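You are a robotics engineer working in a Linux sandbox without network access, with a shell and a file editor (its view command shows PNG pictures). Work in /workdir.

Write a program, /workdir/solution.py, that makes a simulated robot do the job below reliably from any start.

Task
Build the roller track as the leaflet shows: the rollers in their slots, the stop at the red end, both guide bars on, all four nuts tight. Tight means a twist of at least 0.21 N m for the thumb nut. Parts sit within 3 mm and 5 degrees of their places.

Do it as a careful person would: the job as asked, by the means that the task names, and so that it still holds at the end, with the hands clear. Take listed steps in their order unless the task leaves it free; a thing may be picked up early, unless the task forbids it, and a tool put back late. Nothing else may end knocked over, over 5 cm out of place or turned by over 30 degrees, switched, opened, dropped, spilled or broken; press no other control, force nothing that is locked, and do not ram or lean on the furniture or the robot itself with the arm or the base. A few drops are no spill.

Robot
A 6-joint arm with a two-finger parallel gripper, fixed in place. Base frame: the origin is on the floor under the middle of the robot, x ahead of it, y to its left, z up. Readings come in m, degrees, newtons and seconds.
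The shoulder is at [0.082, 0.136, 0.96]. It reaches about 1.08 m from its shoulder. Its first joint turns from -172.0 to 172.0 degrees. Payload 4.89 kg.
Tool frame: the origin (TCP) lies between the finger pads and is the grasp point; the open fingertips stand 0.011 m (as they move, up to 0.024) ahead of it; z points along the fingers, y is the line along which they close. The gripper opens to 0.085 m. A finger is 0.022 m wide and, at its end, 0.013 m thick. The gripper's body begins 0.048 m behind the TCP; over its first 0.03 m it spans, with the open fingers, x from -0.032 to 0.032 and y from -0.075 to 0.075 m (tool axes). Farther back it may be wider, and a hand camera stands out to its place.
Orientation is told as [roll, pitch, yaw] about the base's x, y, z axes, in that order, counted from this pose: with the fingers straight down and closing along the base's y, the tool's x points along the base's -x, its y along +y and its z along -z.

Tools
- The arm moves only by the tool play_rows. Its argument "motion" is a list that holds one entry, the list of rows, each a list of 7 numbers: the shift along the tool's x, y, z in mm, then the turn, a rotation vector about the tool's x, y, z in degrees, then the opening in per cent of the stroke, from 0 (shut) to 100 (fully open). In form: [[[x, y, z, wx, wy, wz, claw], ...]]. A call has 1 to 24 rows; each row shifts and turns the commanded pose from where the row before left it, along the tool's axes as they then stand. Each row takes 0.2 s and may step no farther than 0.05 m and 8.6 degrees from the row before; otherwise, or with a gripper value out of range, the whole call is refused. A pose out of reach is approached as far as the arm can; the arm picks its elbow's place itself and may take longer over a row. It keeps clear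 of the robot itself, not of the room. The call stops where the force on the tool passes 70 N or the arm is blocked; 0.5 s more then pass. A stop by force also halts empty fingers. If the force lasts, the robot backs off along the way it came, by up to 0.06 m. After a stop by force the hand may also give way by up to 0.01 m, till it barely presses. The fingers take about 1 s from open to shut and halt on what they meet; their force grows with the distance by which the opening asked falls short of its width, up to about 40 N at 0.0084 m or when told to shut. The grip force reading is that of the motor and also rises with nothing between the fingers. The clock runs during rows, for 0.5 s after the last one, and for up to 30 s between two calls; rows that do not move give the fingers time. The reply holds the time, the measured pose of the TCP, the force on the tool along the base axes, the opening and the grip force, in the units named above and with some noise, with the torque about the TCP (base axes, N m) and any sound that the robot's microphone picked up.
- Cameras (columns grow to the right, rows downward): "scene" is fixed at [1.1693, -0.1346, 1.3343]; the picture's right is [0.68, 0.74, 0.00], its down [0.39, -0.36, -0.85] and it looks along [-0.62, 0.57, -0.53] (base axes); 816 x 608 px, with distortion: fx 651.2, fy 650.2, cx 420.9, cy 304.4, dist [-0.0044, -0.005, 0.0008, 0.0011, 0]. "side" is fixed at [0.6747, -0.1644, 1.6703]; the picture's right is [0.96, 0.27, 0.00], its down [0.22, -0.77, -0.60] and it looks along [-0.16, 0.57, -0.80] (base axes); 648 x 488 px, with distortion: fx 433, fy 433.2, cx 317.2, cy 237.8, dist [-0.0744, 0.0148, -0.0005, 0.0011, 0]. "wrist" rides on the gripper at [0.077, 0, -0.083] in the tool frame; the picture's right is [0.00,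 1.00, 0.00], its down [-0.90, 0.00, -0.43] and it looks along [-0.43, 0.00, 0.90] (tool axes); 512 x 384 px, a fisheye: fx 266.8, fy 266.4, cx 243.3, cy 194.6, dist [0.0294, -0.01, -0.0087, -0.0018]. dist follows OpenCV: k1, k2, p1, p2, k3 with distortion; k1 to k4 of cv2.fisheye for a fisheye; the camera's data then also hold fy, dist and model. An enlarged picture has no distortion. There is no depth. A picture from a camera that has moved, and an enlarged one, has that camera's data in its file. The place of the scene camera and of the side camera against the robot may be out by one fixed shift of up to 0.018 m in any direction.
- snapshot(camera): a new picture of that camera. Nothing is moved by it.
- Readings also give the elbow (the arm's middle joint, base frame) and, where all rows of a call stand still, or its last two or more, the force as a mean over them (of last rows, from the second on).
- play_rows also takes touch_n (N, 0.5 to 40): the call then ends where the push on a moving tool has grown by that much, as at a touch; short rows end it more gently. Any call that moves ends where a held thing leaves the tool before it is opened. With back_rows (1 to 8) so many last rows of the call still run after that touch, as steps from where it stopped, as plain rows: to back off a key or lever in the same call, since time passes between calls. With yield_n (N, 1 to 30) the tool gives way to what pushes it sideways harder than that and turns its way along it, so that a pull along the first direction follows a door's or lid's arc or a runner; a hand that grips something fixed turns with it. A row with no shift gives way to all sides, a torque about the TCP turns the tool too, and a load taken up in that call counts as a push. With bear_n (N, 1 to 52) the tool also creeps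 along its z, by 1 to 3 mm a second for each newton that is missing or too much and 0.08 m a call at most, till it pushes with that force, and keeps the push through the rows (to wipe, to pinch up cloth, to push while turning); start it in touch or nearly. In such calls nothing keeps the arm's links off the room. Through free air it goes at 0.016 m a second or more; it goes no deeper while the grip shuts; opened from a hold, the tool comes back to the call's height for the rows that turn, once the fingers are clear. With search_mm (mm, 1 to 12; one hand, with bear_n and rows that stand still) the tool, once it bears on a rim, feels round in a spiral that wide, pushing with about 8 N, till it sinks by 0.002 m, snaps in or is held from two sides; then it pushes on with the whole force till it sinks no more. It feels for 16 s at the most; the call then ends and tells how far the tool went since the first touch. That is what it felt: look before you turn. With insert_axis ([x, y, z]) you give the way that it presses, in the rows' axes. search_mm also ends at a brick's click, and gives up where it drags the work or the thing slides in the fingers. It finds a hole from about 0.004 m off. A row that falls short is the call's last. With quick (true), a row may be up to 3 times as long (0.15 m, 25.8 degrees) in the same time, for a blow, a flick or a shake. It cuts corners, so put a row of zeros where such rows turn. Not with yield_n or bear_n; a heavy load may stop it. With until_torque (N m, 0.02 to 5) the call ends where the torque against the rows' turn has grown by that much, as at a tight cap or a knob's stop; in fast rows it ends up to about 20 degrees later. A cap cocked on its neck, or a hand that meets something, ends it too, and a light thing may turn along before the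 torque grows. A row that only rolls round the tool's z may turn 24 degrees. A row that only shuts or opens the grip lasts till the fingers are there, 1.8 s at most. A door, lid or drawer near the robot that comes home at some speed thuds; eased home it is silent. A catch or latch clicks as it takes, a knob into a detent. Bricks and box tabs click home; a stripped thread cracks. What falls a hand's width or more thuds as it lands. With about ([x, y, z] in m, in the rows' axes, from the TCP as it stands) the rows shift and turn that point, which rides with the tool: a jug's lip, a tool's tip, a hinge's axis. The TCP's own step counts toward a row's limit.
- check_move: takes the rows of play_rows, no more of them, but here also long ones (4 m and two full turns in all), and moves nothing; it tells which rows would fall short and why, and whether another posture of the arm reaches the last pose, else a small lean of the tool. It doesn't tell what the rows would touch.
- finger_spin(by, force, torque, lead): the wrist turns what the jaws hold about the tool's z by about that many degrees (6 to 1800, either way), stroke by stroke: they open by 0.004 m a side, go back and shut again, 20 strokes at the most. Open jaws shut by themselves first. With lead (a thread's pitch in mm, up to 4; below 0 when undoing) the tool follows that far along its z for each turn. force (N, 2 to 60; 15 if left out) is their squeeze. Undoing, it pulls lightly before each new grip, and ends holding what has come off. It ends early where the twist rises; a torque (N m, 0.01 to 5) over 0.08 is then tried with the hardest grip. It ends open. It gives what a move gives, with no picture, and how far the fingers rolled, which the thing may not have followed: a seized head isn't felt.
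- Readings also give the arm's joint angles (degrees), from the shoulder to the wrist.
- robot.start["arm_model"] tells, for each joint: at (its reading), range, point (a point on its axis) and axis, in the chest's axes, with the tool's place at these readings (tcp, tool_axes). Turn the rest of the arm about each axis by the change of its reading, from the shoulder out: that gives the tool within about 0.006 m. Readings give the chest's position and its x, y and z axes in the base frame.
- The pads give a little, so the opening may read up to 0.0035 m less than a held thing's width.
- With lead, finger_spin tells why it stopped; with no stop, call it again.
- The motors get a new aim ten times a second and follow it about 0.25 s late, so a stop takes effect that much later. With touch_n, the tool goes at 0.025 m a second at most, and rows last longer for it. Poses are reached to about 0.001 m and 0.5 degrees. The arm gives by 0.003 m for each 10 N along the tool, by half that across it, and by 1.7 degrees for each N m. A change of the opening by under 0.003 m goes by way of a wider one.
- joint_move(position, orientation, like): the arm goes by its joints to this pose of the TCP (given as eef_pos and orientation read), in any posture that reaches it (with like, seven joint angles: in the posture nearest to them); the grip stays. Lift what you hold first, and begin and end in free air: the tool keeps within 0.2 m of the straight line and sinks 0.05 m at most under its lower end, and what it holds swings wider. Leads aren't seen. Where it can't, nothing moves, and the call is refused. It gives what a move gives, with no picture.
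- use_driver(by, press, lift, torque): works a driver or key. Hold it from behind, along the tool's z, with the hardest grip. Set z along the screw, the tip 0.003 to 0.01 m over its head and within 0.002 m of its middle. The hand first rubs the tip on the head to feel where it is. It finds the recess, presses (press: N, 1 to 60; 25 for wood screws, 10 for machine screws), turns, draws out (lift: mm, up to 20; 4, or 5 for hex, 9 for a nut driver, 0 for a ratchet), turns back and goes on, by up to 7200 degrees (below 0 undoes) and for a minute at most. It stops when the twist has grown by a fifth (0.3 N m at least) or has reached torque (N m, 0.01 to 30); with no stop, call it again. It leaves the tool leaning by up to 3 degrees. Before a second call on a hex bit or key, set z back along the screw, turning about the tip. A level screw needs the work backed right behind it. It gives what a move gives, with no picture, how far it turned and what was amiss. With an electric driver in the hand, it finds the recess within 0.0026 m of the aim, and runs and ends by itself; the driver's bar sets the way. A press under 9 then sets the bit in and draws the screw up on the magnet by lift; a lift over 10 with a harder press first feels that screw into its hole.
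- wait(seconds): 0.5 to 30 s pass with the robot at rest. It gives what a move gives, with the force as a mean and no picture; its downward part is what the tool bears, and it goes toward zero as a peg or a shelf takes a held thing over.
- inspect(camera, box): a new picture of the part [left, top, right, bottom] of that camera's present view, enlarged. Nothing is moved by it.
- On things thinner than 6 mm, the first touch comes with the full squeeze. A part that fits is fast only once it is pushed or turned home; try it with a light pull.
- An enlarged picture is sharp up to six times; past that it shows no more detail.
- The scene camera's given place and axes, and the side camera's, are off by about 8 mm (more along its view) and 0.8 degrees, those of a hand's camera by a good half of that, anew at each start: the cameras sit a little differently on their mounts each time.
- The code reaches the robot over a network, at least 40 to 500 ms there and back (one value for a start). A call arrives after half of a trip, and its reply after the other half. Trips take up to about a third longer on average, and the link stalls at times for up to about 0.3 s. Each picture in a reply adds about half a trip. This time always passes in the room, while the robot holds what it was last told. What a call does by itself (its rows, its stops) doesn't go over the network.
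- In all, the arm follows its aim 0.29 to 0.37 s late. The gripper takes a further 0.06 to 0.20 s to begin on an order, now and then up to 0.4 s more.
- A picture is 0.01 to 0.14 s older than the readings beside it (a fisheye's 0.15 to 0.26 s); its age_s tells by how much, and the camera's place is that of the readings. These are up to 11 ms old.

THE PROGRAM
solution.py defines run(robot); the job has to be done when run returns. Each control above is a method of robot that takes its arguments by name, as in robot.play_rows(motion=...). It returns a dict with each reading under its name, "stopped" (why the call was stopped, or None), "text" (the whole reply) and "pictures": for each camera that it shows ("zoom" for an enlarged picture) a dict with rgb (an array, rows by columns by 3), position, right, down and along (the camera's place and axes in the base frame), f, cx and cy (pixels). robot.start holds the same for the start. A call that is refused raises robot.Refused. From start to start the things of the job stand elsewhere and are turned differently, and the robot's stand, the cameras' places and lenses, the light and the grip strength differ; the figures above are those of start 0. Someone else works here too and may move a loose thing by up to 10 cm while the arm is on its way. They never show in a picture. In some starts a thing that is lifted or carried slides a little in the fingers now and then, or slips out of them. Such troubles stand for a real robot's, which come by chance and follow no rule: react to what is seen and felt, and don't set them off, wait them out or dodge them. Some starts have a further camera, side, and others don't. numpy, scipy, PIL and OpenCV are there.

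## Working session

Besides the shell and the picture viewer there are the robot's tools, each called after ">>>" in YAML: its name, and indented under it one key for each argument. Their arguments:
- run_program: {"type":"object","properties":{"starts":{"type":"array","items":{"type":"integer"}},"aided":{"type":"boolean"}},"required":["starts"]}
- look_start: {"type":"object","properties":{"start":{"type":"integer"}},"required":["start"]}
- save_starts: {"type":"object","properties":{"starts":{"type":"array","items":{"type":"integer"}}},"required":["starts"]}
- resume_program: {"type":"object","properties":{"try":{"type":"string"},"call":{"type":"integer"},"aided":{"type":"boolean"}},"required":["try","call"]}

Start 0 reads:
time_s: 0.0
eef_pos: [0.5626, 0.056, 1.0186]
orientation: [0.0, 0.0, 0.0]
contact_force: [0.0, -0.3, 0.3]
ft_torque: [0.03, -0.01, 0.02]
grip_width: 0.0852
finger_force: 0.0
joint angles: [-9.0, 2.1, 0.0, 106.4, 108.5, 90.0, -9.0]
elbow: [0.0758, 0.0049, 1.3868]
chest position: [-0.0002, 0.0001, 0.9601]
chest axes: [[1.0, 0.0002, 0.0], [-0.0002, 1.0, 0.0], [0.0, 0.0, 1.0]]
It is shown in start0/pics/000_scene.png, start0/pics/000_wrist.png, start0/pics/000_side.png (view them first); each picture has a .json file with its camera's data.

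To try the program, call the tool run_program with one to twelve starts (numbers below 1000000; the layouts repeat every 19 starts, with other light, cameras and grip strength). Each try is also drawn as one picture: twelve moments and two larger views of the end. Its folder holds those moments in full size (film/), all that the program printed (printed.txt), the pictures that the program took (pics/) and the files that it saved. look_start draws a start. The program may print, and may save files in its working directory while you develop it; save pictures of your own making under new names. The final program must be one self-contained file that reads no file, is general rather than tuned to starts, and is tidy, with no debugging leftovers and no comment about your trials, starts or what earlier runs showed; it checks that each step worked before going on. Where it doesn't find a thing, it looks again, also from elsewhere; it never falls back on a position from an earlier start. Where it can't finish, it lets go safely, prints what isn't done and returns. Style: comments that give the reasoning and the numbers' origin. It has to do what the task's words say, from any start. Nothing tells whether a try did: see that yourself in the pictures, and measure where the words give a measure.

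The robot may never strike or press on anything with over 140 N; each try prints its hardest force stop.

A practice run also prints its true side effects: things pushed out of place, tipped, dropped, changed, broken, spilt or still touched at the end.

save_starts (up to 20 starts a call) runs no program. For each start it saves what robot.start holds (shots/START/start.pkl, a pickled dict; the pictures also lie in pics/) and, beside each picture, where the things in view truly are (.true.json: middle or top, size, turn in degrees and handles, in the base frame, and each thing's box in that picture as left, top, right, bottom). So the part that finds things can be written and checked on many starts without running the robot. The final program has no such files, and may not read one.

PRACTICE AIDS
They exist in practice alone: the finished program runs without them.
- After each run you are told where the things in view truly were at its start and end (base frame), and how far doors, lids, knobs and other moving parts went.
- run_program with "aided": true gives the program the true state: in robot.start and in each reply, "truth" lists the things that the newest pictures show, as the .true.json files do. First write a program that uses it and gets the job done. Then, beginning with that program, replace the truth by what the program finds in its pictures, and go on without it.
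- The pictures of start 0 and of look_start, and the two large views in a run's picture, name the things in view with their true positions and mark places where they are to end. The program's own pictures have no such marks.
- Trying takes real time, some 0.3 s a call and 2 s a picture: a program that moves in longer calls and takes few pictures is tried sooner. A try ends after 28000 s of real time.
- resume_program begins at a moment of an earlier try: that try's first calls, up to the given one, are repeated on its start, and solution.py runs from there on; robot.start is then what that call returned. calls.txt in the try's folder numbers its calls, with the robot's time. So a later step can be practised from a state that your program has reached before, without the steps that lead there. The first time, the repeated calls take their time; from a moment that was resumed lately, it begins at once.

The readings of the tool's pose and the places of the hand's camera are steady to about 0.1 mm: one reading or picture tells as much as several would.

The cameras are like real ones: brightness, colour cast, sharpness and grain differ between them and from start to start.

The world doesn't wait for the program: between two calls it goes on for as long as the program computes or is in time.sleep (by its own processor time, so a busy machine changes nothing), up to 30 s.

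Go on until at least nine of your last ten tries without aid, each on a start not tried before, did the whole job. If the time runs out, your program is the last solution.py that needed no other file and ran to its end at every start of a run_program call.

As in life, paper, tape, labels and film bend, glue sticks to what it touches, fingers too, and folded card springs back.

```bash
cd /workdir; ls -laR . | head -50; cat start0/pics/*.json; nproc; free -g
```

```text
.:
total 16
drwxr-xr-x  4 agent agent 4096 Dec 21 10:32 .
drwxr-xr-x 22 root  root  4096 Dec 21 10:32 ..
drwxr-xr-x  2 agent agent 4096 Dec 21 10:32 pics
drwxr-xr-x  3 agent agent 4096 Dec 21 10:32 start0

./pics:
total 8
drwxr-xr-x 2 agent agent 4096 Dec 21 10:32 .
drwxr-xr-x 4 agent agent 4096 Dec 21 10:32 ..

./start0:
total 12
drwxr-xr-x 3 agent agent 4096 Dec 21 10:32 .
drwxr-xr-x 4 agent agent 4096 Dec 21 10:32 ..
drwxr-xr-x 2 agent agent 4096 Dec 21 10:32 pics

./start0/pics:
total 1248
drwxr-xr-x 2 agent agent   4096 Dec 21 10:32 .
drwxr-xr-x 3 agent agent   4096 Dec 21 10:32 ..
-rw-r--r-- 1 agent agent    276 Jan  1  1970 000_scene.json
-rw-r--r-- 1 agent agent 567268 Jan  1  1970 000_scene.png
-rw-r--r-- 1 agent agent    276 Jan  1  1970 000_side.json
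-rw-r--r-- 1 agent agent 403685 Jan  1  1970 000_side.png
-rw-r--r-- 1 agent agent    272 Jan  1  1970 000_wrist.json
-rw-r--r-- 1 agent agent 282235 Jan  1  1970 000_wrist.png
{"position": [1.1693, -0.1346, 1.3343], "right": [0.6773, 0.7357, 0.0], "down": [0.3927, -0.3615, -0.8457], "along": [-0.6221, 0.5728, -0.5337], "f": 651.2, "cx": 420.9, "cy": 304.4, "fy": 650.2, "dist": [-0.0044, -0.005, 0.0008, 0.0011, 0], "model": "radial", "age_s": 0.096}{"position": [0.6747, -0.1644, 1.6703], "right": [0.9634, 0.268, 0.0], "down": [0.2151, -0.7734, -0.5964], "along": [-0.1598, 0.5745, -0.8027], "f": 433.0, "cx": 317.2, "cy": 237.8, "fy": 433.2, "dist": [-0.0744, 0.0148, -0.0005, 0.0011, 0], "model": "radial", "age_s": 0.062}{"position": [0.4851, 0.0561, 1.1026], "right": [-0.0001, 1.0, 0.0005], "down": [0.9028, -0.0001, 0.4301], "along": [0.4301, 0.0005, -0.9028], "f": 266.8, "cx": 243.3, "cy": 194.6, "fy": 266.4, "dist": [0.0294, -0.01, -0.0087, -0.0018], "model": "fisheye", "age_s": 0.218}2
               total        used        free      shared  buff/cache   available
Mem:               3           0           3           0           0           3
Swap:              0           0           0
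```

View /workdir/start0/pics/000_scene.png

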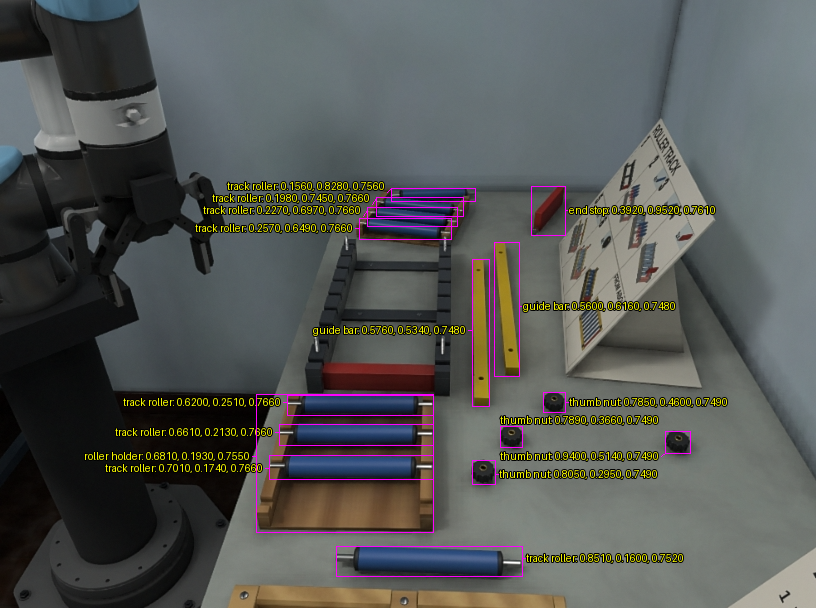

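View /workdir/start0/pics/000_wrist.png

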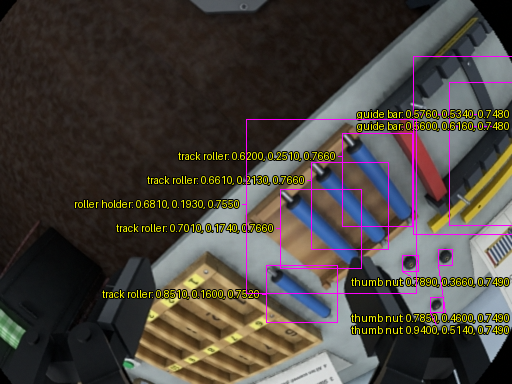

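View /workdir/start0/pics/000_side.png

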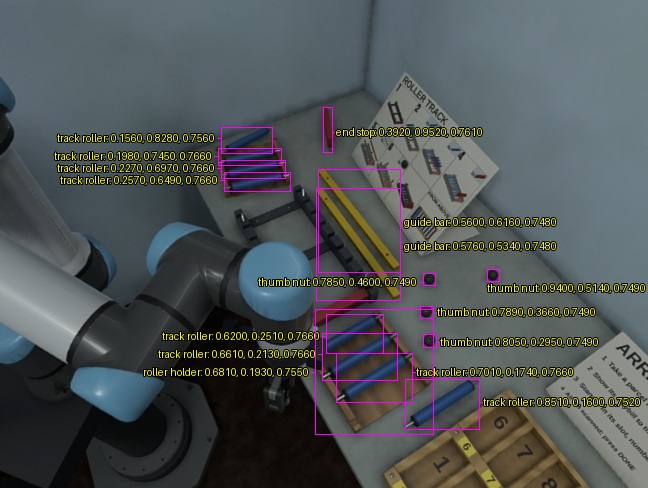

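>>> save_starts:
  starts: [0,1,2,3,4,5,6,7,8,9,10,11,12,13,14,15,16,17,18]

```text
shots/0: start.pkl, pics/000_scene.true.json, pics/000_wrist.true.json, pics/000_side.true.json
shots/1: start.pkl, pics/000_scene.true.json, pics/000_wrist.true.json, pics/000_side.true.json
shots/2: start.pkl, pics/000_scene.true.json, pics/000_wrist.true.json, pics/000_side.true.json
shots/3: start.pkl, pics/000_scene.true.json, pics/000_wrist.true.json, pics/000_side.true.json
shots/4: start.pkl, pics/000_scene.true.json, pics/000_wrist.true.json, pics/000_side.true.json
shots/5: start.pkl, pics/000_scene.true.json, pics/000_wrist.true.json, pics/000_side.true.json
shots/6: start.pkl, pics/000_scene.true.json, pics/000_wrist.true.json, pics/000_side.true.json
shots/7: start.pkl, pics/000_scene.true.json, pics/000_wrist.true.json, pics/000_side.true.json
shots/8: start.pkl, pics/000_scene.true.json, pics/000_wrist.true.json, pics/000_side.true.json
shots/9: start.pkl, pics/000_scene.true.json, pics/000_wrist.true.json, pics/000_side.true.json
shots/10: start.pkl, pics/000_scene.true.json, pics/000_wrist.true.json, pics/000_side.true.json
shots/11: start.pkl, pics/000_scene.true.json, pics/000_wrist.true.json, pics/000_side.true.json
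shots/12: start.pkl, pics/000_scene.true.json, pics/000_wrist.true.json, pics/000_side.true.json
shots/13: start.pkl, pics/000_scene.true.json, pics/000_wrist.true.json, pics/000_side.true.json
shots/14: start.pkl, pics/000_scene.true.json, pics/000_wrist.true.json, pics/000_side.true.json
shots/15: start.pkl, pics/000_scene.true.json, pics/000_wrist.true.json, pics/000_side.true.json
shots/16: start.pkl, pics/000_scene.true.json, pics/000_wrist.true.json, pics/000_side.true.json
shots/17: start.pkl, pics/000_scene.true.json, pics/000_wrist.true.json, pics/000_side.true.json
shots/18: start.pkl, pics/000_scene.true.json, pics/000_wrist.true.json, pics/000_side.true.json
```

>>> look_start:
  start: 1

```text
time_s: 0.0
eef_pos: [0.397, 0.4679, 1.0796]
orientation: [0.0, 0.0, 0.0]
contact_force: [-1.1, -0.3, -0.4]
ft_torque: [0.01, 0.0, -0.03]
grip_width: 0.0851
finger_force: 0.1
joint angles: [40.8, 9.9, 0.0, 88.5, 98.4, 90.0, 40.8]
elbow: [0.109, 0.0561, 1.3801]
chest position: [-0.0001, -0.0001, 0.96]
chest axes: [[1.0, 0.0, 0.0], [0.0, 1.0, 0.0], [0.0, 0.0, 1.0]]
pictures: runs/002_start1/pics/000_scene.png, runs/002_start1/pics/000_wrist.png, runs/002_start1/pics/000_side.png
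```

```bash
cd /workdir; cat shots/0/pics/000_scene.true.json; echo; python3 -c "
import pickle
d=pickle.load(open('shots/0/start.pkl','rb'))
for k,v in d.items():
    if k=='pictures':
        for c,p in v.items(): print(c,{a:(b if a!='rgb' else b.shape) for a,b in p.items()})
    else: print(k,v)
"; python3 --version; python3 -c "import cv2,scipy,numpy;print(cv2.__version__,scipy.__version__,numpy.__version__)"; pip list 2>/dev/null
```

```text
{"time_s": 0.0, "things": [{"name": "track roller", "centre": [0.156, 0.828, 0.756], "size": [0.025, 0.196, 0.025], "yaw": -33.0, "tilt": 6, "foot_top_z": [0.738, 0.774], "box": [391, 188, 475, 201]}, {"name": "track roller", "centre": [0.198, 0.745, 0.766], "size": [0.025, 0.196, 0.025], "yaw": -58.0, "tilt": 0, "foot_top_z": [0.754, 0.778], "box": [376, 197, 463, 216]}, {"name": "track roller", "centre": [0.227, 0.697, 0.766], "size": [0.025, 0.196, 0.025], "yaw": -58.0, "tilt": 0, "foot_top_z": [0.754, 0.778], "box": [367, 207, 457, 226]}, {"name": "track roller", "centre": [0.257, 0.649, 0.766], "size": [0.025, 0.196, 0.025], "yaw": -58.0, "tilt": 0, "foot_top_z": [0.754, 0.778], "box": [359, 218, 451, 239]}, {"name": "track roller", "centre": [0.62, 0.251, 0.766], "size": [0.025, 0.196, 0.025], "yaw": -44.0, "tilt": 0, "foot_top_z": [0.754, 0.778], "box": [287, 395, 433, 415]}, {"name": "track roller", "centre": [0.661, 0.213, 0.766], "size": [0.025, 0.196, 0.025], "yaw": -44.0, "tilt": 0, "foot_top_z": [0.754, 0.778], "box": [279, 424, 433, 445]}, {"name": "track roller", "centre": [0.701, 0.174, 0.766], "size": [0.025, 0.196, 0.025], "yaw": -44.0, "tilt": 0, "foot_top_z": [0.754, 0.778], "box": [269, 455, 433, 479]}, {"name": "track roller", "centre": [0.851, 0.16, 0.752], "size": [0.025, 0.196, 0.025], "yaw": -45.0, "tilt":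 0, "foot_top_z": [0.74, 0.765], "box": [336, 546, 522, 576]}, {"name": "end stop", "centre": [0.392, 0.952, 0.761], "size": [0.016, 0.196, 0.042], "yaw": -160.0, "tilt": 0, "foot_top_z": [0.74, 0.782], "box": [531, 186, 565, 235]}, {"name": "guide bar", "centre": [0.56, 0.616, 0.748], "size": [0.4, 0.02, 0.016], "yaw": -46.0, "tilt": 0, "foot_top_z": [0.74, 0.756], "box": [494, 242, 519, 376]}, {"name": "guide bar", "centre": [0.576, 0.534, 0.748], "size": [0.4, 0.02, 0.016], "yaw": -46.0, "tilt": 0, "foot_top_z": [0.74, 0.756], "box": [472, 259, 489, 406]}, {"name": "thumb nut", "centre": [0.789, 0.366, 0.749], "size": [0.028, 0.028, 0.018], "yaw": -119.0, "tilt": 0, "foot_top_z": [0.74, 0.758], "box": [500, 426, 522, 447]}, {"name": "thumb nut", "centre": [0.805, 0.295, 0.749], "size": [0.028, 0.028, 0.018], "yaw": -49.0, "tilt": 0, "foot_top_z": [0.74, 0.758], "box": [472, 460, 495, 484]}, {"name": "thumb nut", "centre": [0.785, 0.46, 0.749], "size": [0.028, 0.028, 0.018], "yaw": 136.0, "tilt": 0, "foot_top_z": [0.74, 0.758], "box": [543, 392, 565, 412]}, {"name": "thumb nut", "centre": [0.94, 0.514, 0.749], "size": [0.028, 0.028, 0.018], "yaw": -5.0, "tilt": 0, "foot_top_z": [0.74, 0.758], "box": [665, 431, 690, 453]}, {"name": "roller holder", "centre": [0.681, 0.193, 0.755], "size": [0.2, 0.196, 0.03], "yaw": -44.0, "tilt": 0, "foot_top_z": [0.74, 0.77], "box": [256, 394, 433, 532]}]}
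stopped None
text time_s: 0.0
eef_pos: [0.5626, 0.056, 1.0186]
orientation: [0.0, 0.0, 0.0]
contact_force: [0.0, -0.3, 0.3]
ft_torque: [0.03, -0.01, 0.02]
grip_width: 0.0852
finger_force: 0.0
joint angles: [-9.0, 2.1, 0.0, 106.4, 108.5, 90.0, -9.0]
elbow: [0.0758, 0.0049, 1.3868]
chest position: [-0.0002, 0.0001, 0.9601]
chest axes: [[1.0, 0.0002, 0.0], [-0.0002, 1.0, 0.0], [0.0, 0.0, 1.0]]
time_s 0.0
eef_pos [0.5626, 0.056, 1.0186]
orientation [0.0, 0.0, 0.0]
contact_force [0.0, -0.3, 0.3]
ft_torque [0.03, -0.01, 0.02]
grip_width 0.0852
finger_force 0.0
joint angles [-9.0, 2.1, 0.0, 106.4, 108.5, 90.0, -9.0]
elbow [0.0758, 0.0049, 1.3868]
chest position [-0.0002, 0.0001, 0.9601]
chest axes [[1.0, 0.0002, 0.0], [-0.0002, 1.0, 0.0], [0.0, 0.0, 1.0]]
scene {'position': array([ 1.1693, -0.1346,  1.3343]), 'right': array([0.6773, 0.7357, 0.    ]), 'down': array([ 0.3927, -0.3615, -0.8457]), 'along': array([-0.6221,  0.5728, -0.5337]), 'f': 651.2, 'cx': 420.9, 'cy': 304.4, 'fy': 650.2, 'dist': array([-0.0044, -0.005 ,  0.0008,  0.0011,  0.    ]), 'model': 'radial', 'age_s': 0.096, 'rgb': (608, 816, 3)}
wrist {'position': array([0.4851, 0.0561, 1.1026]), 'right': array([-1.e-04,  1.e+00,  5.e-04]), 'down': array([ 9.028e-01, -1.000e-04,  4.301e-01]), 'along': array([ 4.301e-01,  5.000e-04, -9.028e-01]), 'f': 266.8, 'cx': 243.3, 'cy': 194.6, 'fy': 266.4, 'dist': array([ 0.0294, -0.01  , -0.0087, -0.0018]), 'model': 'fisheye', 'age_s': 0.218, 'rgb': (384, 512, 3)}
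side {'position': array([ 0.6747, -0.1644,  1.6703]), 'right': array([0.9634, 0.268 , 0.    ]), 'down': array([ 0.2151, -0.7734, -0.5964]), 'along': array([-0.1598,  0.5745, -0.8027]), 'f': 433.0, 'cx': 317.2, 'cy': 237.8, 'fy': 433.2, 'dist': array([-0.0744,  0.0148, -0.0005,  0.0011,  0.    ]), 'model': 'radial', 'age_s': 0.062, 'rgb': (488, 648, 3)}
arm_model {'at': [-9.02, 2.11, 0.0, 106.36, 108.46, 90.01, -9.03], 'range': [[-170.0, 170.0], [-95.0, 112.0], [0.0, 0.0], [2.0, 164.0], [-66.0, 273.0], [-170.0, 170.0], [-175.0, 175.0]], 'point': [[0.06, 0.0, 0.0], [0.0816, 0.1363, 0.0], [0.0816, 0.1363, 0.0], [0.0765, 0.0045, 0.4247], [0.4437, -0.0539, 0.3005], [0.4637, 0.0716, 0.3005], [0.5624, 0.0559, 0.2005]], 'axis': [[0.0, 0.0, 1.0], [0.1568, 0.9876, 0.0], [0.0, 0.0, 0.0], [0.1568, 0.9876, 0.0], [-0.1568, -0.9876, 0.0], [-0.9876, 0.1568, 0.0002], [-0.0003, -0.0001, -1.0]], 'slides': [False, False, False, False, False, False, False], 'tcp': [0.5624, 0.0559, 0.0585], 'tool_axes': [[-1.0, -0.0001, 0.0003], [-0.0001, 1.0, -0.0001], [-0.0003, -0.0001, -1.0]]}
Python 3.13.15
4.12.0 1.16.1 2.3.5
```

View /workdir/runs/002_start1/pics/000_scene.png

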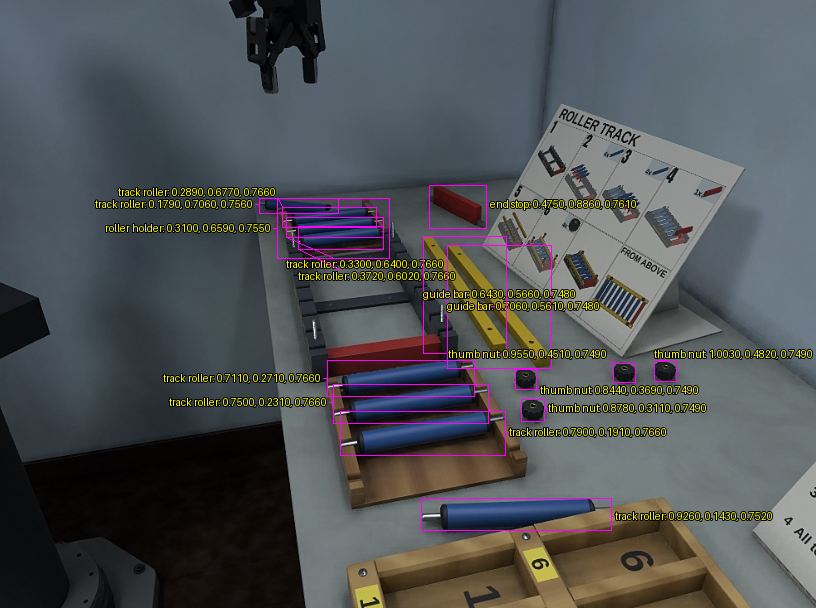

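```bash
cd /workdir; mkdir -p dev view; cat > dev/mont.py <<'E'
import cv2,numpy as np,sys
def mont(files,cols,scale=1.0,labels=None):
    ims=[cv2.imread(f) if isinstance(f,str) else f for f in files]
    h=max(i.shape[0] for i in ims);w=max(i.shape[1] for i in ims)
    h=int(h*scale);w=int(w*scale)
    rows=(len(ims)+cols-1)//cols
    out=np.zeros((rows*h,cols*w,3),np.uint8)
    for k,i in enumerate(ims):
        i=cv2.resize(i,(int(i.shape[1]*scale),int(i.shape[0]*scale)),interpolation=cv2.INTER_AREA if scale<1 else cv2.INTER_CUBIC)
        if labels: cv2.putText(i,str(labels[k]),(5,20),0,0.7,(0,255,255),2)
        out[(k//cols)*h:(k//cols)*h+i.shape[0],(k%cols)*w:(k%cols)*w+i.shape[1]]=i
    return out
if __name__=='__main__':
    cv2.imwrite(sys.argv[1],mont(sys.argv[4:],int(sys.argv[2]),float(sys.argv[3]),[f.split('/')[-1][:-4] for f in sys.argv[4:]]))
E
python3 -c "
import sys;sys.path.insert(0,'dev')
from mont import *
cv2.imwrite('view/m1.png',mont([f'shots/{i}/pics/000_scene.png' for i in range(0,9)],3,0.75,list(range(0,9))))
cv2.imwrite('view/m2.png',mont([f'shots/{i}/pics/000_scene.png' for i in range(9,19)],4,0.6,list(range(9,19))))
"
python3 -c "
import json,pickle
for i in range(19):
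    d=pickle.load(open(f'shots/{i}/start.pkl','rb'))
    print(i,d['eef_pos'],d['orientation'],d['joint angles'],d['chest position'],[ (c,p['rgb'].shape,round(p['f']),p['position'].round(2).tolist()) for c,p in d['pictures'].items()])
"
```

```text
0 [0.5626, 0.056, 1.0186] [0.0, 0.0, 0.0] [-9.0, 2.1, 0.0, 106.4, 108.5, 90.0, -9.0] [-0.0002, 0.0001, 0.9601] [('scene', (608, 816, 3), 651, [1.17, -0.13, 1.33]), ('wrist', (384, 512, 3), 267, [0.49, 0.06, 1.1]), ('side', (488, 648, 3), 433, [0.67, -0.16, 1.67])]
1 [0.397, 0.4679, 1.0796] [0.0, 0.0, 0.0] [40.8, 9.9, 0.0, 88.5, 98.4, 90.0, 40.8] [-0.0001, -0.0001, 0.96] [('scene', (608, 816, 3), 646, [1.07, -0.31, 1.26]), ('wrist', (384, 512, 3), 267, [0.32, 0.47, 1.16]), ('side', (488, 648, 3), 614, [1.2, -0.92, 1.76])]
2 [0.2636, 0.503, 1.1148] [0.0, 0.0, 0.0] [53.7, 4.7, 0.0, 89.2, 93.9, 90.0, 53.7] [0.0, 0.0001, 0.9599] [('scene', (608, 816, 3), 671, [0.91, -0.34, 1.23]), ('wrist', (384, 512, 3), 267, [0.19, 0.5, 1.2]), ('side', (488, 648, 3), 614, [0.56, -0.46, 1.86])]
3 [0.5426, 0.141, 1.0196] [0.1, 0.0, 0.0] [0.8, 1.6, 0.0, 106.7, 108.3, 89.9, 0.7] [0.0001, 0.0, 0.9599] [('scene', (608, 816, 3), 665, [0.91, -0.32, 1.25]), ('wrist', (384, 512, 3), 267, [0.47, 0.14, 1.1]), ('side', (488, 648, 3), 416, [0.56, -0.09, 1.71])]
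4 [0.1527, 0.5423, 1.0587] [0.0, 0.0, 0.0] [66.2, 6.8, 0.0, 95.2, 102.0, 90.0, 66.2] [0.0001, -0.0, 0.96] [('scene', (608, 816, 3), 705, [1.05, -0.2, 1.11]), ('wrist', (384, 512, 3), 267, [0.08, 0.54, 1.14]), ('side', (488, 648, 3), 576, [0.82, -0.39, 1.78])]
5 [0.1135, 0.555, 1.112] [0.0, 0.0, 0.0] [70.6, 6.8, 0.0, 87.3, 94.1, 90.0, 70.6] [0.0, -0.0001, 0.96] [('scene', (608, 816, 3), 826, [0.45, -0.89, 1.33]), ('wrist', (384, 512, 3), 267, [0.04, 0.56, 1.2]), ('side', (488, 648, 3), 614, [0.4, -0.58, 1.87])]
6 [0.1198, 0.43, 1.0297] [0.0, 0.0, 0.0] [64.1, -8.6, 0.0, 114.7, 106.1, 90.0, 64.1] [-0.0, -0.0, 0.9599] [('scene', (608, 816, 3), 700, [0.65, -0.51, 1.21]), ('wrist', (384, 512, 3), 267, [0.04, 0.43, 1.11]), ('side', (488, 648, 3), 614, [0.5, -1.13, 1.75])]
7 [0.5186, 0.207, 1.1087] [0.0, 0.0, 0.0] [8.8, -0.7, 0.0, 95.8, 95.1, 90.0, 8.8] [0.0, 0.0, 0.96] [('scene', (608, 816, 3), 826, [1.07, -0.58, 1.2]), ('wrist', (384, 512, 3), 267, [0.44, 0.21, 1.19]), ('side', (488, 648, 3), 480, [-0.25, 0.47, 1.64])]
8 [0.538, 0.0938, 1.0502] [0.0, 0.0, 0.0] [-4.9, -1.7, 0.0, 105.4, 103.7, 90.0, -4.9] [0.0001, -0.0001, 0.96] [('scene', (608, 816, 3), 826, [0.89, -0.83, 1.17]), ('wrist', (384, 512, 3), 267, [0.46, 0.09, 1.13]), ('side', (488, 648, 3), 614, [0.93, -1.03, 1.78])]
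9 [0.4726, 0.4209, 1.0089] [0.0, 0.0, 0.0] [32.4, 13.8, 0.0, 94.3, 108.1, 90.0, 32.4] [0.0001, 0.0, 0.96] [('scene', (608, 816, 3), 719, [0.65, -0.41, 1.26]), ('wrist', (384, 512, 3), 267, [0.4, 0.42, 1.09]), ('side', (488, 648, 3), 449, [1.11, 0.2, 1.65])]
10 [0.5756, 0.0711, 1.062] [0.0, 0.0, 0.0] [-7.1, 2.6, 0.0, 99.3, 101.9, 90.0, -7.1] [0.0, 0.0, 0.9601] [('scene', (608, 816, 3), 678, [0.75, -0.59, 1.2]), ('wrist', (384, 512, 3), 267, [0.5, 0.07, 1.15]), ('side', (488, 648, 3), 516, [-0.17, 0.34, 1.7])]
11 [0.5016, 0.2019, 1.0877] [0.0, 0.0, 0.0] [8.6, -2.9, 0.0, 100.9, 98.1, 90.0, 8.5] [0.0001, 0.0001, 0.9601] [('scene', (608, 816, 3), 690, [0.85, -0.38, 1.17]), ('wrist', (384, 512, 3), 267, [0.42, 0.2, 1.17]), ('side', (488, 648, 3), 456, [0.98, 0.31, 1.67])]
12 [0.4177, 0.1972, 1.042] [0.0, 0.0, 0.0] [9.7, -13.0, 0.0, 116.3, 103.3, 90.0, 9.7] [0.0002, 0.0, 0.96] [('scene', (608, 816, 3), 826, [0.95, -0.64, 1.44]), ('wrist', (384, 512, 3), 267, [0.34, 0.2, 1.13]), ('side', (488, 648, 3), 548, [0.71, -0.24, 2.0])]
13 [0.5602, 0.016, 1.0203] [0.0, 0.0, 0.0] [-13.7, 1.3, 0.0, 106.9, 108.2, 90.0, -13.7] [-0.0, 0.0001, 0.96] [('scene', (608, 816, 3), 701, [0.93, -0.32, 1.28]), ('wrist', (384, 512, 3), 267, [0.48, 0.02, 1.1]), ('side', (488, 648, 3), 614, [0.71, -0.73, 2.15])]
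14 [0.4814, 0.4249, 1.0892] [0.0, 0.0, 0.0] [32.3, 12.7, 0.0, 83.6, 96.3, 90.0, 32.3] [0.0001, -0.0, 0.9601] [('scene', (608, 816, 3), 715, [0.77, -0.53, 1.3]), ('wrist', (384, 512, 3), 267, [0.4, 0.42, 1.17]), ('side', (488, 648, 3), 470, [0.93, -0.13, 1.71])]
15 [0.199, 0.4897, 1.0673] [0.0, 0.0, 0.0] [58.9, 0.8, 0.0, 100.3, 101.1, 90.0, 58.9] [0.0001, -0.0, 0.96] [('scene', (608, 816, 3), 761, [0.54, -0.52, 1.1]), ('wrist', (384, 512, 3), 267, [0.12, 0.49, 1.15]), ('side', (488, 648, 3), 508, [0.53, -0.23, 1.63])]
16 [0.3718, 0.3465, 1.0203] [0.0, 0.0, 0.0] [31.3, -3.5, 0.0, 111.7, 108.1, 90.0, 31.3] [0.0001, -0.0, 0.96] [('scene', (608, 816, 3), 663, [0.83, -0.4, 1.24]), ('wrist', (384, 512, 3), 267, [0.29, 0.35, 1.1]), ('side', (488, 648, 3), 614, [0.87, -0.92, 1.9])]
17 [0.1609, 0.4525, 1.056] [0.0, 0.0, 0.0] [60.6, -5.2, 0.0, 107.8, 102.6, 90.0, 60.6] [0.0, -0.0, 0.9602] [('scene', (608, 816, 3), 826, [0.43, -0.8, 1.33]), ('wrist', (384, 512, 3), 267, [0.08, 0.45, 1.14]), ('side', (488, 648, 3), 429, [0.73, -0.21, 1.54])]
18 [0.5249, 0.0718, 1.0499] [0.0, 0.0, 0.0] [-7.8, -4.0, 0.0, 107.6, 103.5, 90.0, -7.8] [0.0, 0.0, 0.9599] [('scene', (608, 816, 3), 774, [0.82, -0.45, 1.15]), ('wrist', (384, 512, 3), 267, [0.45, 0.07, 1.13]), ('side', (488, 648, 3), 440, [0.63, -0.13, 1.72])]
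```

View /workdir/view/m1.png

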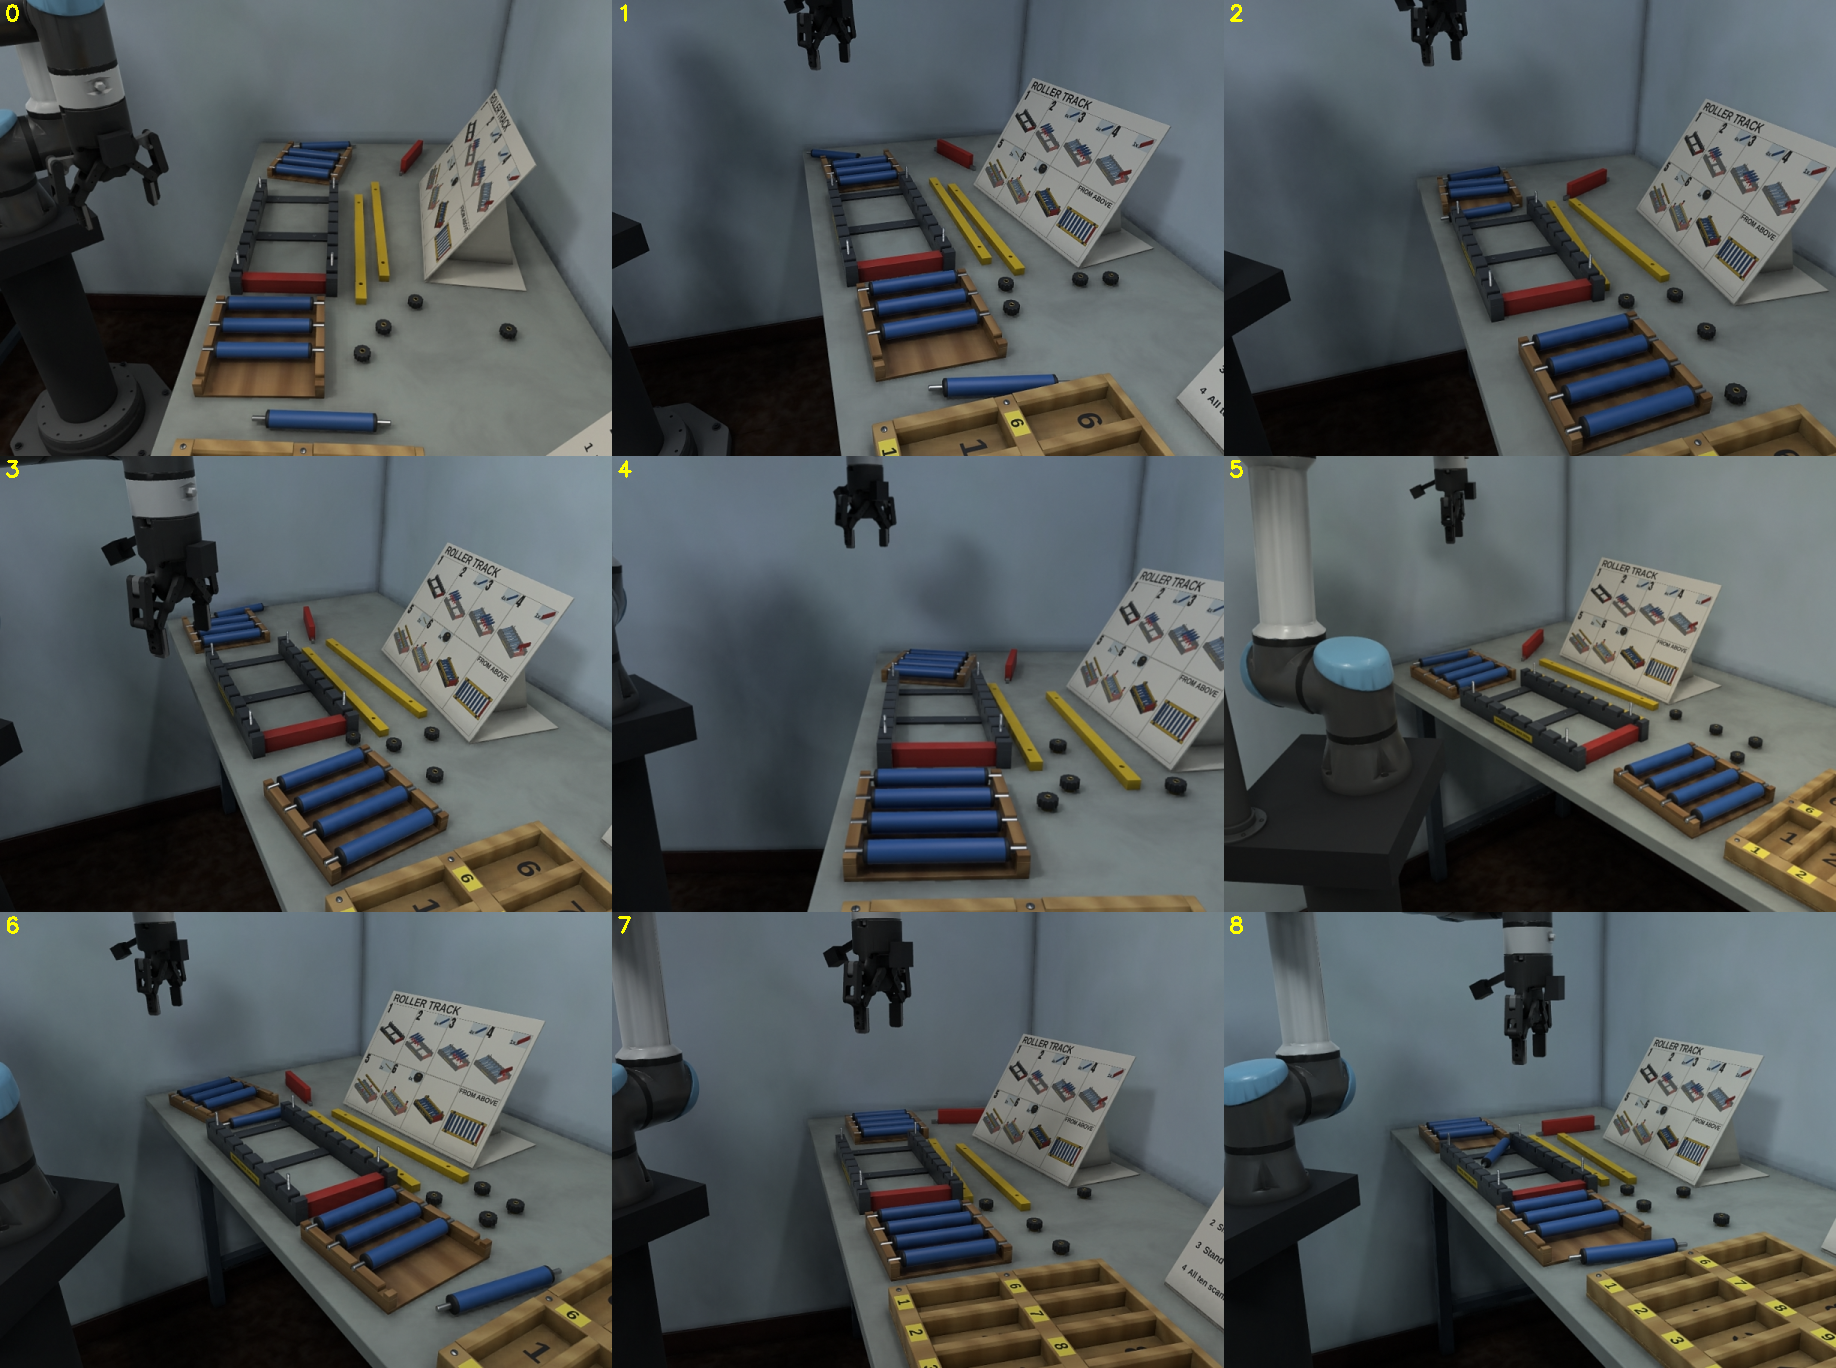

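View /workdir/view/m2.png

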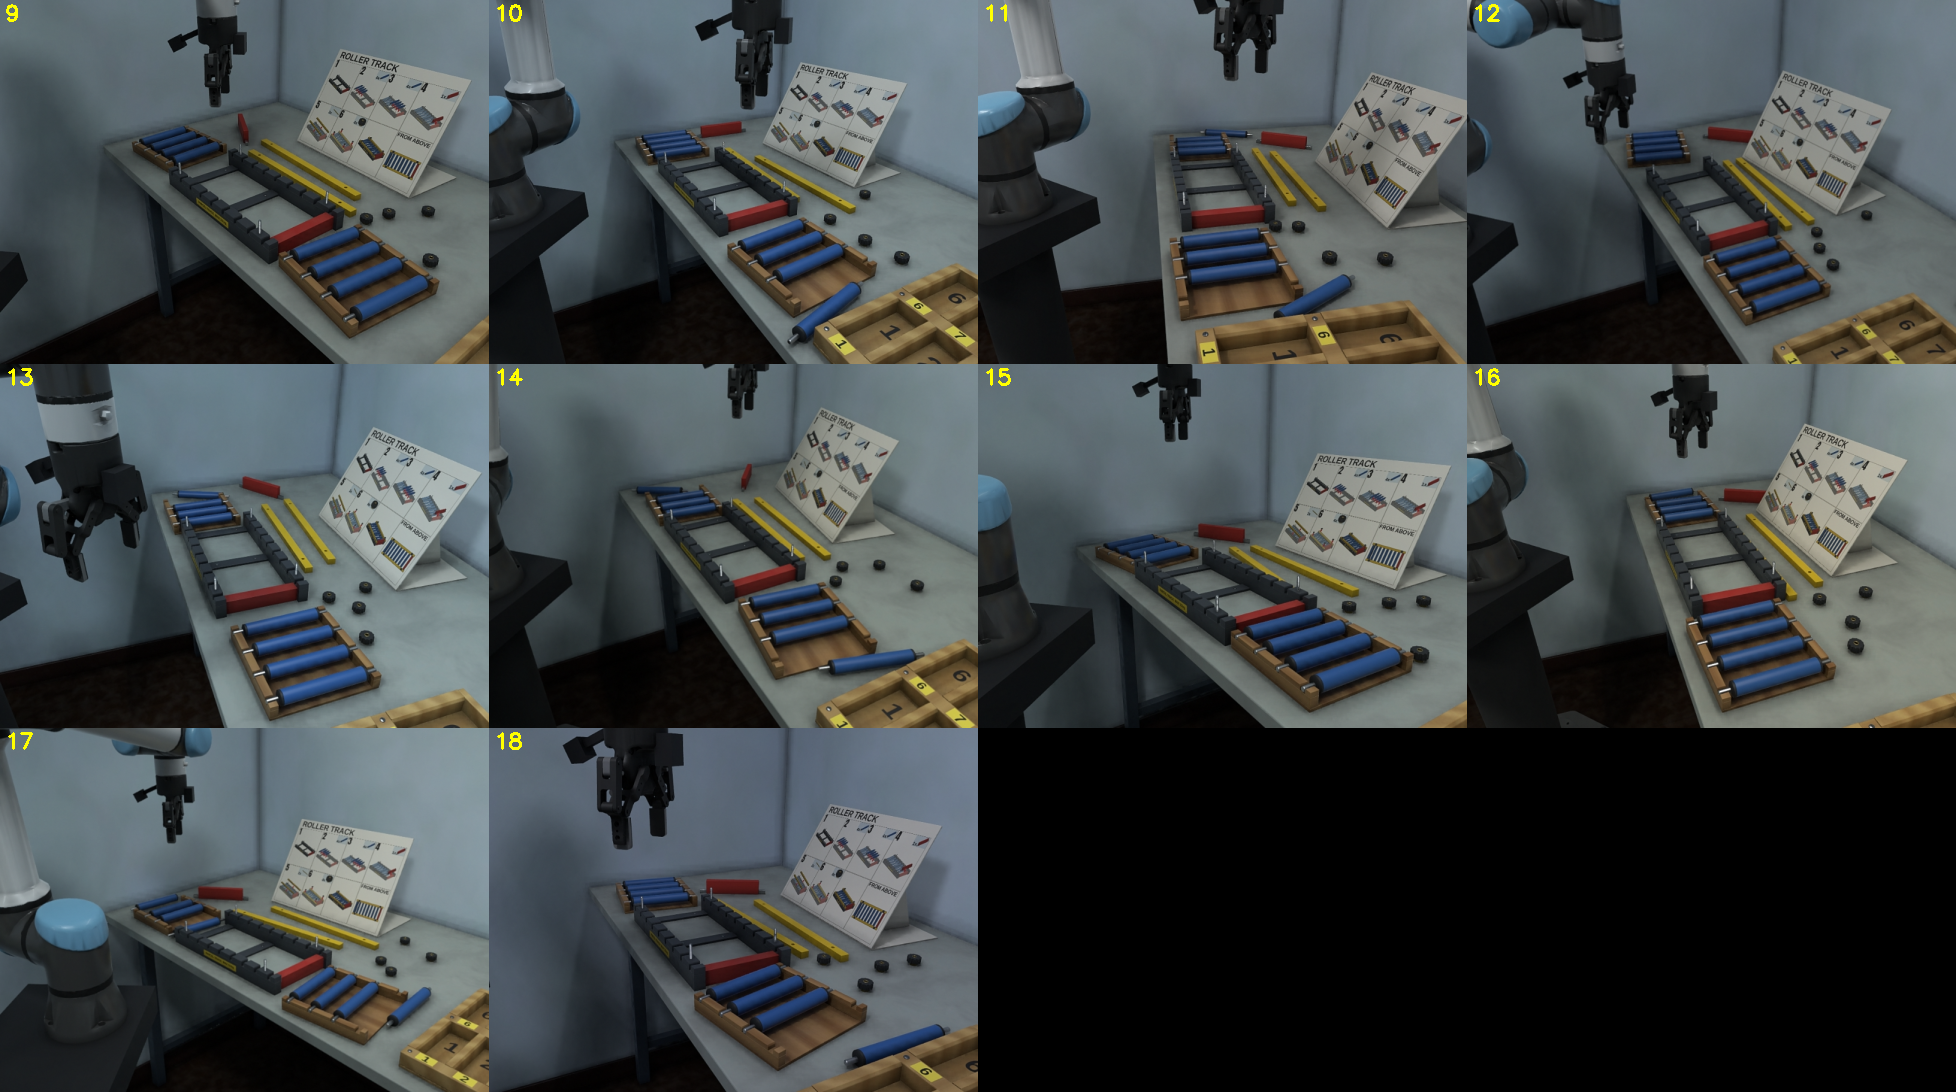

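```bash
cd /workdir; cat > dev/truth.py <<'E'
import json,glob
def truth(i):
    out={}
    for f in glob.glob(f'/workdir/shots/{i}/pics/*.true.json'):
        for t in json.load(open(f))['things']:
            out[(t['name'],tuple(t.get('centre',t.get('top'))))]=t
    return [out[k] for k in sorted(out)]
if __name__=='__main__':
    for i in range(19):
        print('==',i)
        for t in truth(i):
            if t['name']=='track roller' and t['tilt']==0 and abs(t['centre'][2]-0.766)<0.002: 
                print('  r',t['centre'][:2],t['yaw'],end=';');continue
            print('\n  ',{k:v for k,v in t.items() if k not in('box',)} if t['name'] not in('thumb nut','guide bar','end stop','track roller','roller holder') else (t['name'],t['centre'],t['yaw'],t['tilt']),end='')
        print()
E
python3 dev/truth.py | cut -c1-330 | grep -v "thumb nut\|guide bar"
```

```text
== 0

   ('end stop', [0.392, 0.952, 0.761], -160.0, 0)
   ('roller holder', [0.681, 0.193, 0.755], -44.0, 0)
   ('track roller', [0.156, 0.828, 0.756], -33.0, 6)  r [0.198, 0.745] -58.0;  r [0.227, 0.697] -58.0;  r [0.257, 0.649] -58.0;  r [0.62, 0.251] -44.0;  r [0.661, 0.213] -44.0;  r [0.701, 0.174] -44.0;
   ('track roller', [0.851, 0.16, 0.752], -45.0, 0)
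== 1

   ('end stop', [0.475, 0.886, 0.761], 64.0, 0)
   ('roller holder', [0.31, 0.659, 0.755], -42.0, 0)
   ('track roller', [0.179, 0.706, 0.756], -81.0, 4)  r [0.289, 0.677] -42.0;  r [0.33, 0.64] -42.0;  r [0.372, 0.602] -42.0;  r [0.711, 0.271] -46.0;  r [0.75, 0.231] -46.0;  r [0.79, 0.191] -46.0;
   ('track roller', [0.926, 0.143, 0.752], 123.0, 0)
== 2

   ('end stop', [0.446, 0.847, 0.761], -16.0, 0)
   ('roller holder', [0.204, 0.681, 0.755], -49.0, 0)
   ('track roller', [0.119, 0.794, 0.752], 144.0, 45)  r [0.186, 0.702] -49.0;  r [0.223, 0.66] -49.0;
   ('track roller', [0.281, 0.577, 0.752], -40.0, 135)  r [0.681, 0.241] -43.0;  r [0.722, 0.203] -43.0;  r [0.763, 0.165] -43.0;  r [0.804, 0.127] -43.0;
== 3

   ('end stop', [0.417, 0.849, 0.761], 29.0, 0)
   ('roller holder', [0.76, 0.205, 0.755], -37.0, 0)
   ('track roller', [0.18, 0.873, 0.752], -34.0, 0)  r [0.197, 0.75] -45.0;  r [0.237, 0.711] -45.0;  r [0.276, 0.671] -45.0;  r [0.693, 0.255] -37.0;  r [0.738, 0.222] -37.0;  r [0.783, 0.188] -37.0;  r [0.827, 0.154] -37.0;
== 4

   ('end stop', [0.323, 0.849, 0.761], 30.0, 0)
   ('roller holder', [0.185, 0.707, 0.755], -59.0, 0)
== 5

   ('end stop', [0.273, 0.806, 0.761], 167.0, 0)
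   ('roller holder', [0.109, 0.576, 0.755], -45.0, 0)
   ('track roller', [0.039, 0.694, 0.752], 126.0, 0)  r [0.09, 0.596] -45.0;  r [0.129, 0.557] -45.0;  r [0.169, 0.517] -45.0;  r [0.573, 0.134] -53.0;  r [0.607, 0.089] -53.0;  r [0.641, 0.045] -53.0;  r [0.674, 0.0] -53.0;
== 6

   ('end stop', [0.291, 0.75, 0.761], 36.0, 0)
   ('roller holder', [0.129, 0.633, 0.755], -33.0, 0)
   ('track roller', [0.258, 0.552, 0.752], -46.0, 0)  r [0.547, 0.191] -41.0;  r [0.589, 0.154] -41.0;  r [0.631, 0.117] -41.0;
   ('track roller', [0.759, 0.063, 0.752], 125.0, 0)
== 7

   ('end stop', [0.291, 0.943, 0.761], -59.0, 0)
   ('roller holder', [0.602, 0.228, 0.755], -43.0, 0)
== 8

   ('end stop', [0.393, 0.775, 0.761], -47.0, 0)
   ('roller holder', [0.597, 0.123, 0.755], -46.0, 0)
   ('track roller', [0.301, 0.484, 0.757], 5.0, 5)  r [0.538, 0.183] -46.0;  r [0.577, 0.143] -46.0;  r [0.616, 0.103] -46.0;
   ('track roller', [0.713, 0.055, 0.752], -57.0, 0)
== 9

   ('end stop', [0.446, 0.87, 0.761], 16.0, 0)
   ('roller holder', [0.283, 0.704, 0.755], -40.0, 0)
== 10

   ('end stop', [0.274, 0.785, 0.761], 131.0, 0)
   ('roller holder', [0.668, 0.068, 0.755], -40.0, 0)
   ('track roller', [0.734, -0.049, 0.752], -31.0, 0)
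== 11

   ('end stop', [0.258, 0.832, 0.761], -80.0, 0)
   ('roller holder', [0.518, 0.125, 0.755], -44.0, 0)
   ('track roller', [0.031, 0.817, 0.752], -68.0, 0)  r [0.066, 0.62] -48.0;  r [0.104, 0.579] -48.0;  r [0.457, 0.183] -44.0;  r [0.498, 0.144] -44.0;  r [0.538, 0.105] -44.0;
   ('track roller', [0.676, 0.132, 0.752], 161.0, 0)
== 12

   ('end stop', [0.45, 0.882, 0.761], -85.0, 0)
   ('roller holder', [0.755, 0.192, 0.755], -45.0, 0)
== 13

   ('end stop', [0.339, 0.937, 0.761], 76.0, 0)
   ('roller holder', [0.756, 0.227, 0.755], -44.0, 0)
   ('track roller', [0.179, 0.799, 0.752], 110.0, 0)  r [0.239, 0.694] -44.0;  r [0.279, 0.655] -44.0;  r [0.319, 0.616] -44.0;  r [0.695, 0.285] -44.0;  r [0.736, 0.247] -44.0;  r [0.776, 0.208] -44.0;  r [0.817, 0.169] -44.0;
== 14

   ('end stop', [0.359, 0.867, 0.761], -171.0, 0)
   {'name': 'leaflet', 'centre': [0.669, 0.716, 0.873], 'size': [0.42, 0.193, 0.265], 'yaw': -55.0, 'tilt': 0, 'foot_top_z': [0.74, 1.005]}
   ('track roller', [0.117, 0.664, 0.755], 99.0, 5)  r [0.218, 0.609] -50.0;  r [0.254, 0.566] -50.0;  r [0.29, 0.523] -50.0;  r [0.646, 0.189] -54.0;  r [0.679, 0.144] -54.0;  r [0.712, 0.099] -54.0;
   ('track roller', [0.828, 0.064, 0.752], -62.0, 0)
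== 15

   ('end stop', [0.22, 0.825, 0.761], 75.0, 0)
   ('roller holder', [0.069, 0.594, 0.755], -34.0, 0)
== 16

   ('end stop', [0.338, 0.749, 0.761], 107.0, 0)
   ('roller holder', [0.187, 0.573, 0.755], -43.0, 0)
   ('track roller', [0.088, 0.668, 0.752], 142.0, 0)  r [0.167, 0.592] -43.0;  r [0.207, 0.554] -43.0;  r [0.248, 0.515] -43.0;  r [0.575, 0.148] -43.0;  r [0.616, 0.109] -43.0;  r [0.657, 0.071] -43.0;  r [0.697, 0.032] -43.0;
== 17

   ('end stop', [0.23, 0.826, 0.761], 83.0, 0)
   ('roller holder', [0.11, 0.647, 0.755], -45.0, 0)
   ('track roller', [0.021, 0.757, 0.752], -46.0, 0)  r [0.09, 0.667] -45.0;  r [0.129, 0.627] -45.0;
   ('track roller', [0.188, 0.552, 0.752], 130.0, 0)  r [0.508, 0.204] -38.0;  r [0.552, 0.17] -38.0;  r [0.596, 0.135] -38.0;
   ('track roller', [0.711, 0.14, 0.752], 139.0, 0)
== 18

   ('end stop', [0.401, 0.816, 0.761], 107.0, 0)
   ('roller holder', [0.687, 0.199, 0.755], -33.0, 0)
   ('track roller', [0.875, 0.161, 0.752], 133.0, 0)
```

```bash
cd /workdir; cat > solution.py <<'E'
import numpy as np, pickle
def run(robot):
    print([m for m in dir(robot) if not m.startswith('_')])
    print(robot.start.keys())
    print(robot.start.get('truth'))
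    r=robot.inspect(camera='scene',box=[480,95,760,365])
    print(r['text']); print({k:v for k,v in r['pictures']['zoom'].items() if k!='rgb'}, r['pictures']['zoom']['rgb'].shape)
    r=robot.inspect(camera='scene',box=[520,95,660,230])
    r=robot.inspect(camera='scene',box=[610,120,750,260])
    r=robot.inspect(camera='scene',box=[480,180,620,320])
    r=robot.inspect(camera='scene',box=[560,220,700,360])
    r=robot.inspect(camera='scene',box=[280,230,480,400])
    r=robot.snapshot(camera='wrist')
    print(r['text'], r.keys())
    r=robot.inspect(camera='wrist',box=[200,100,320,190])
    print(r['text']); print({k:v for k,v in r['pictures']['zoom'].items() if k!='rgb'}, r['pictures']['zoom']['rgb'].shape)
    r=robot.play_rows(motion=[[[0,0,-10,0,0,0,100]]])
    print(r['text'], r.keys(), r.get('pictures',{}).keys())
    r=robot.check_move(motion=[[[0,0,-10,0,0,0,100]]])
    print(r['text'], r.keys())
E
```

```text
(no output)
```

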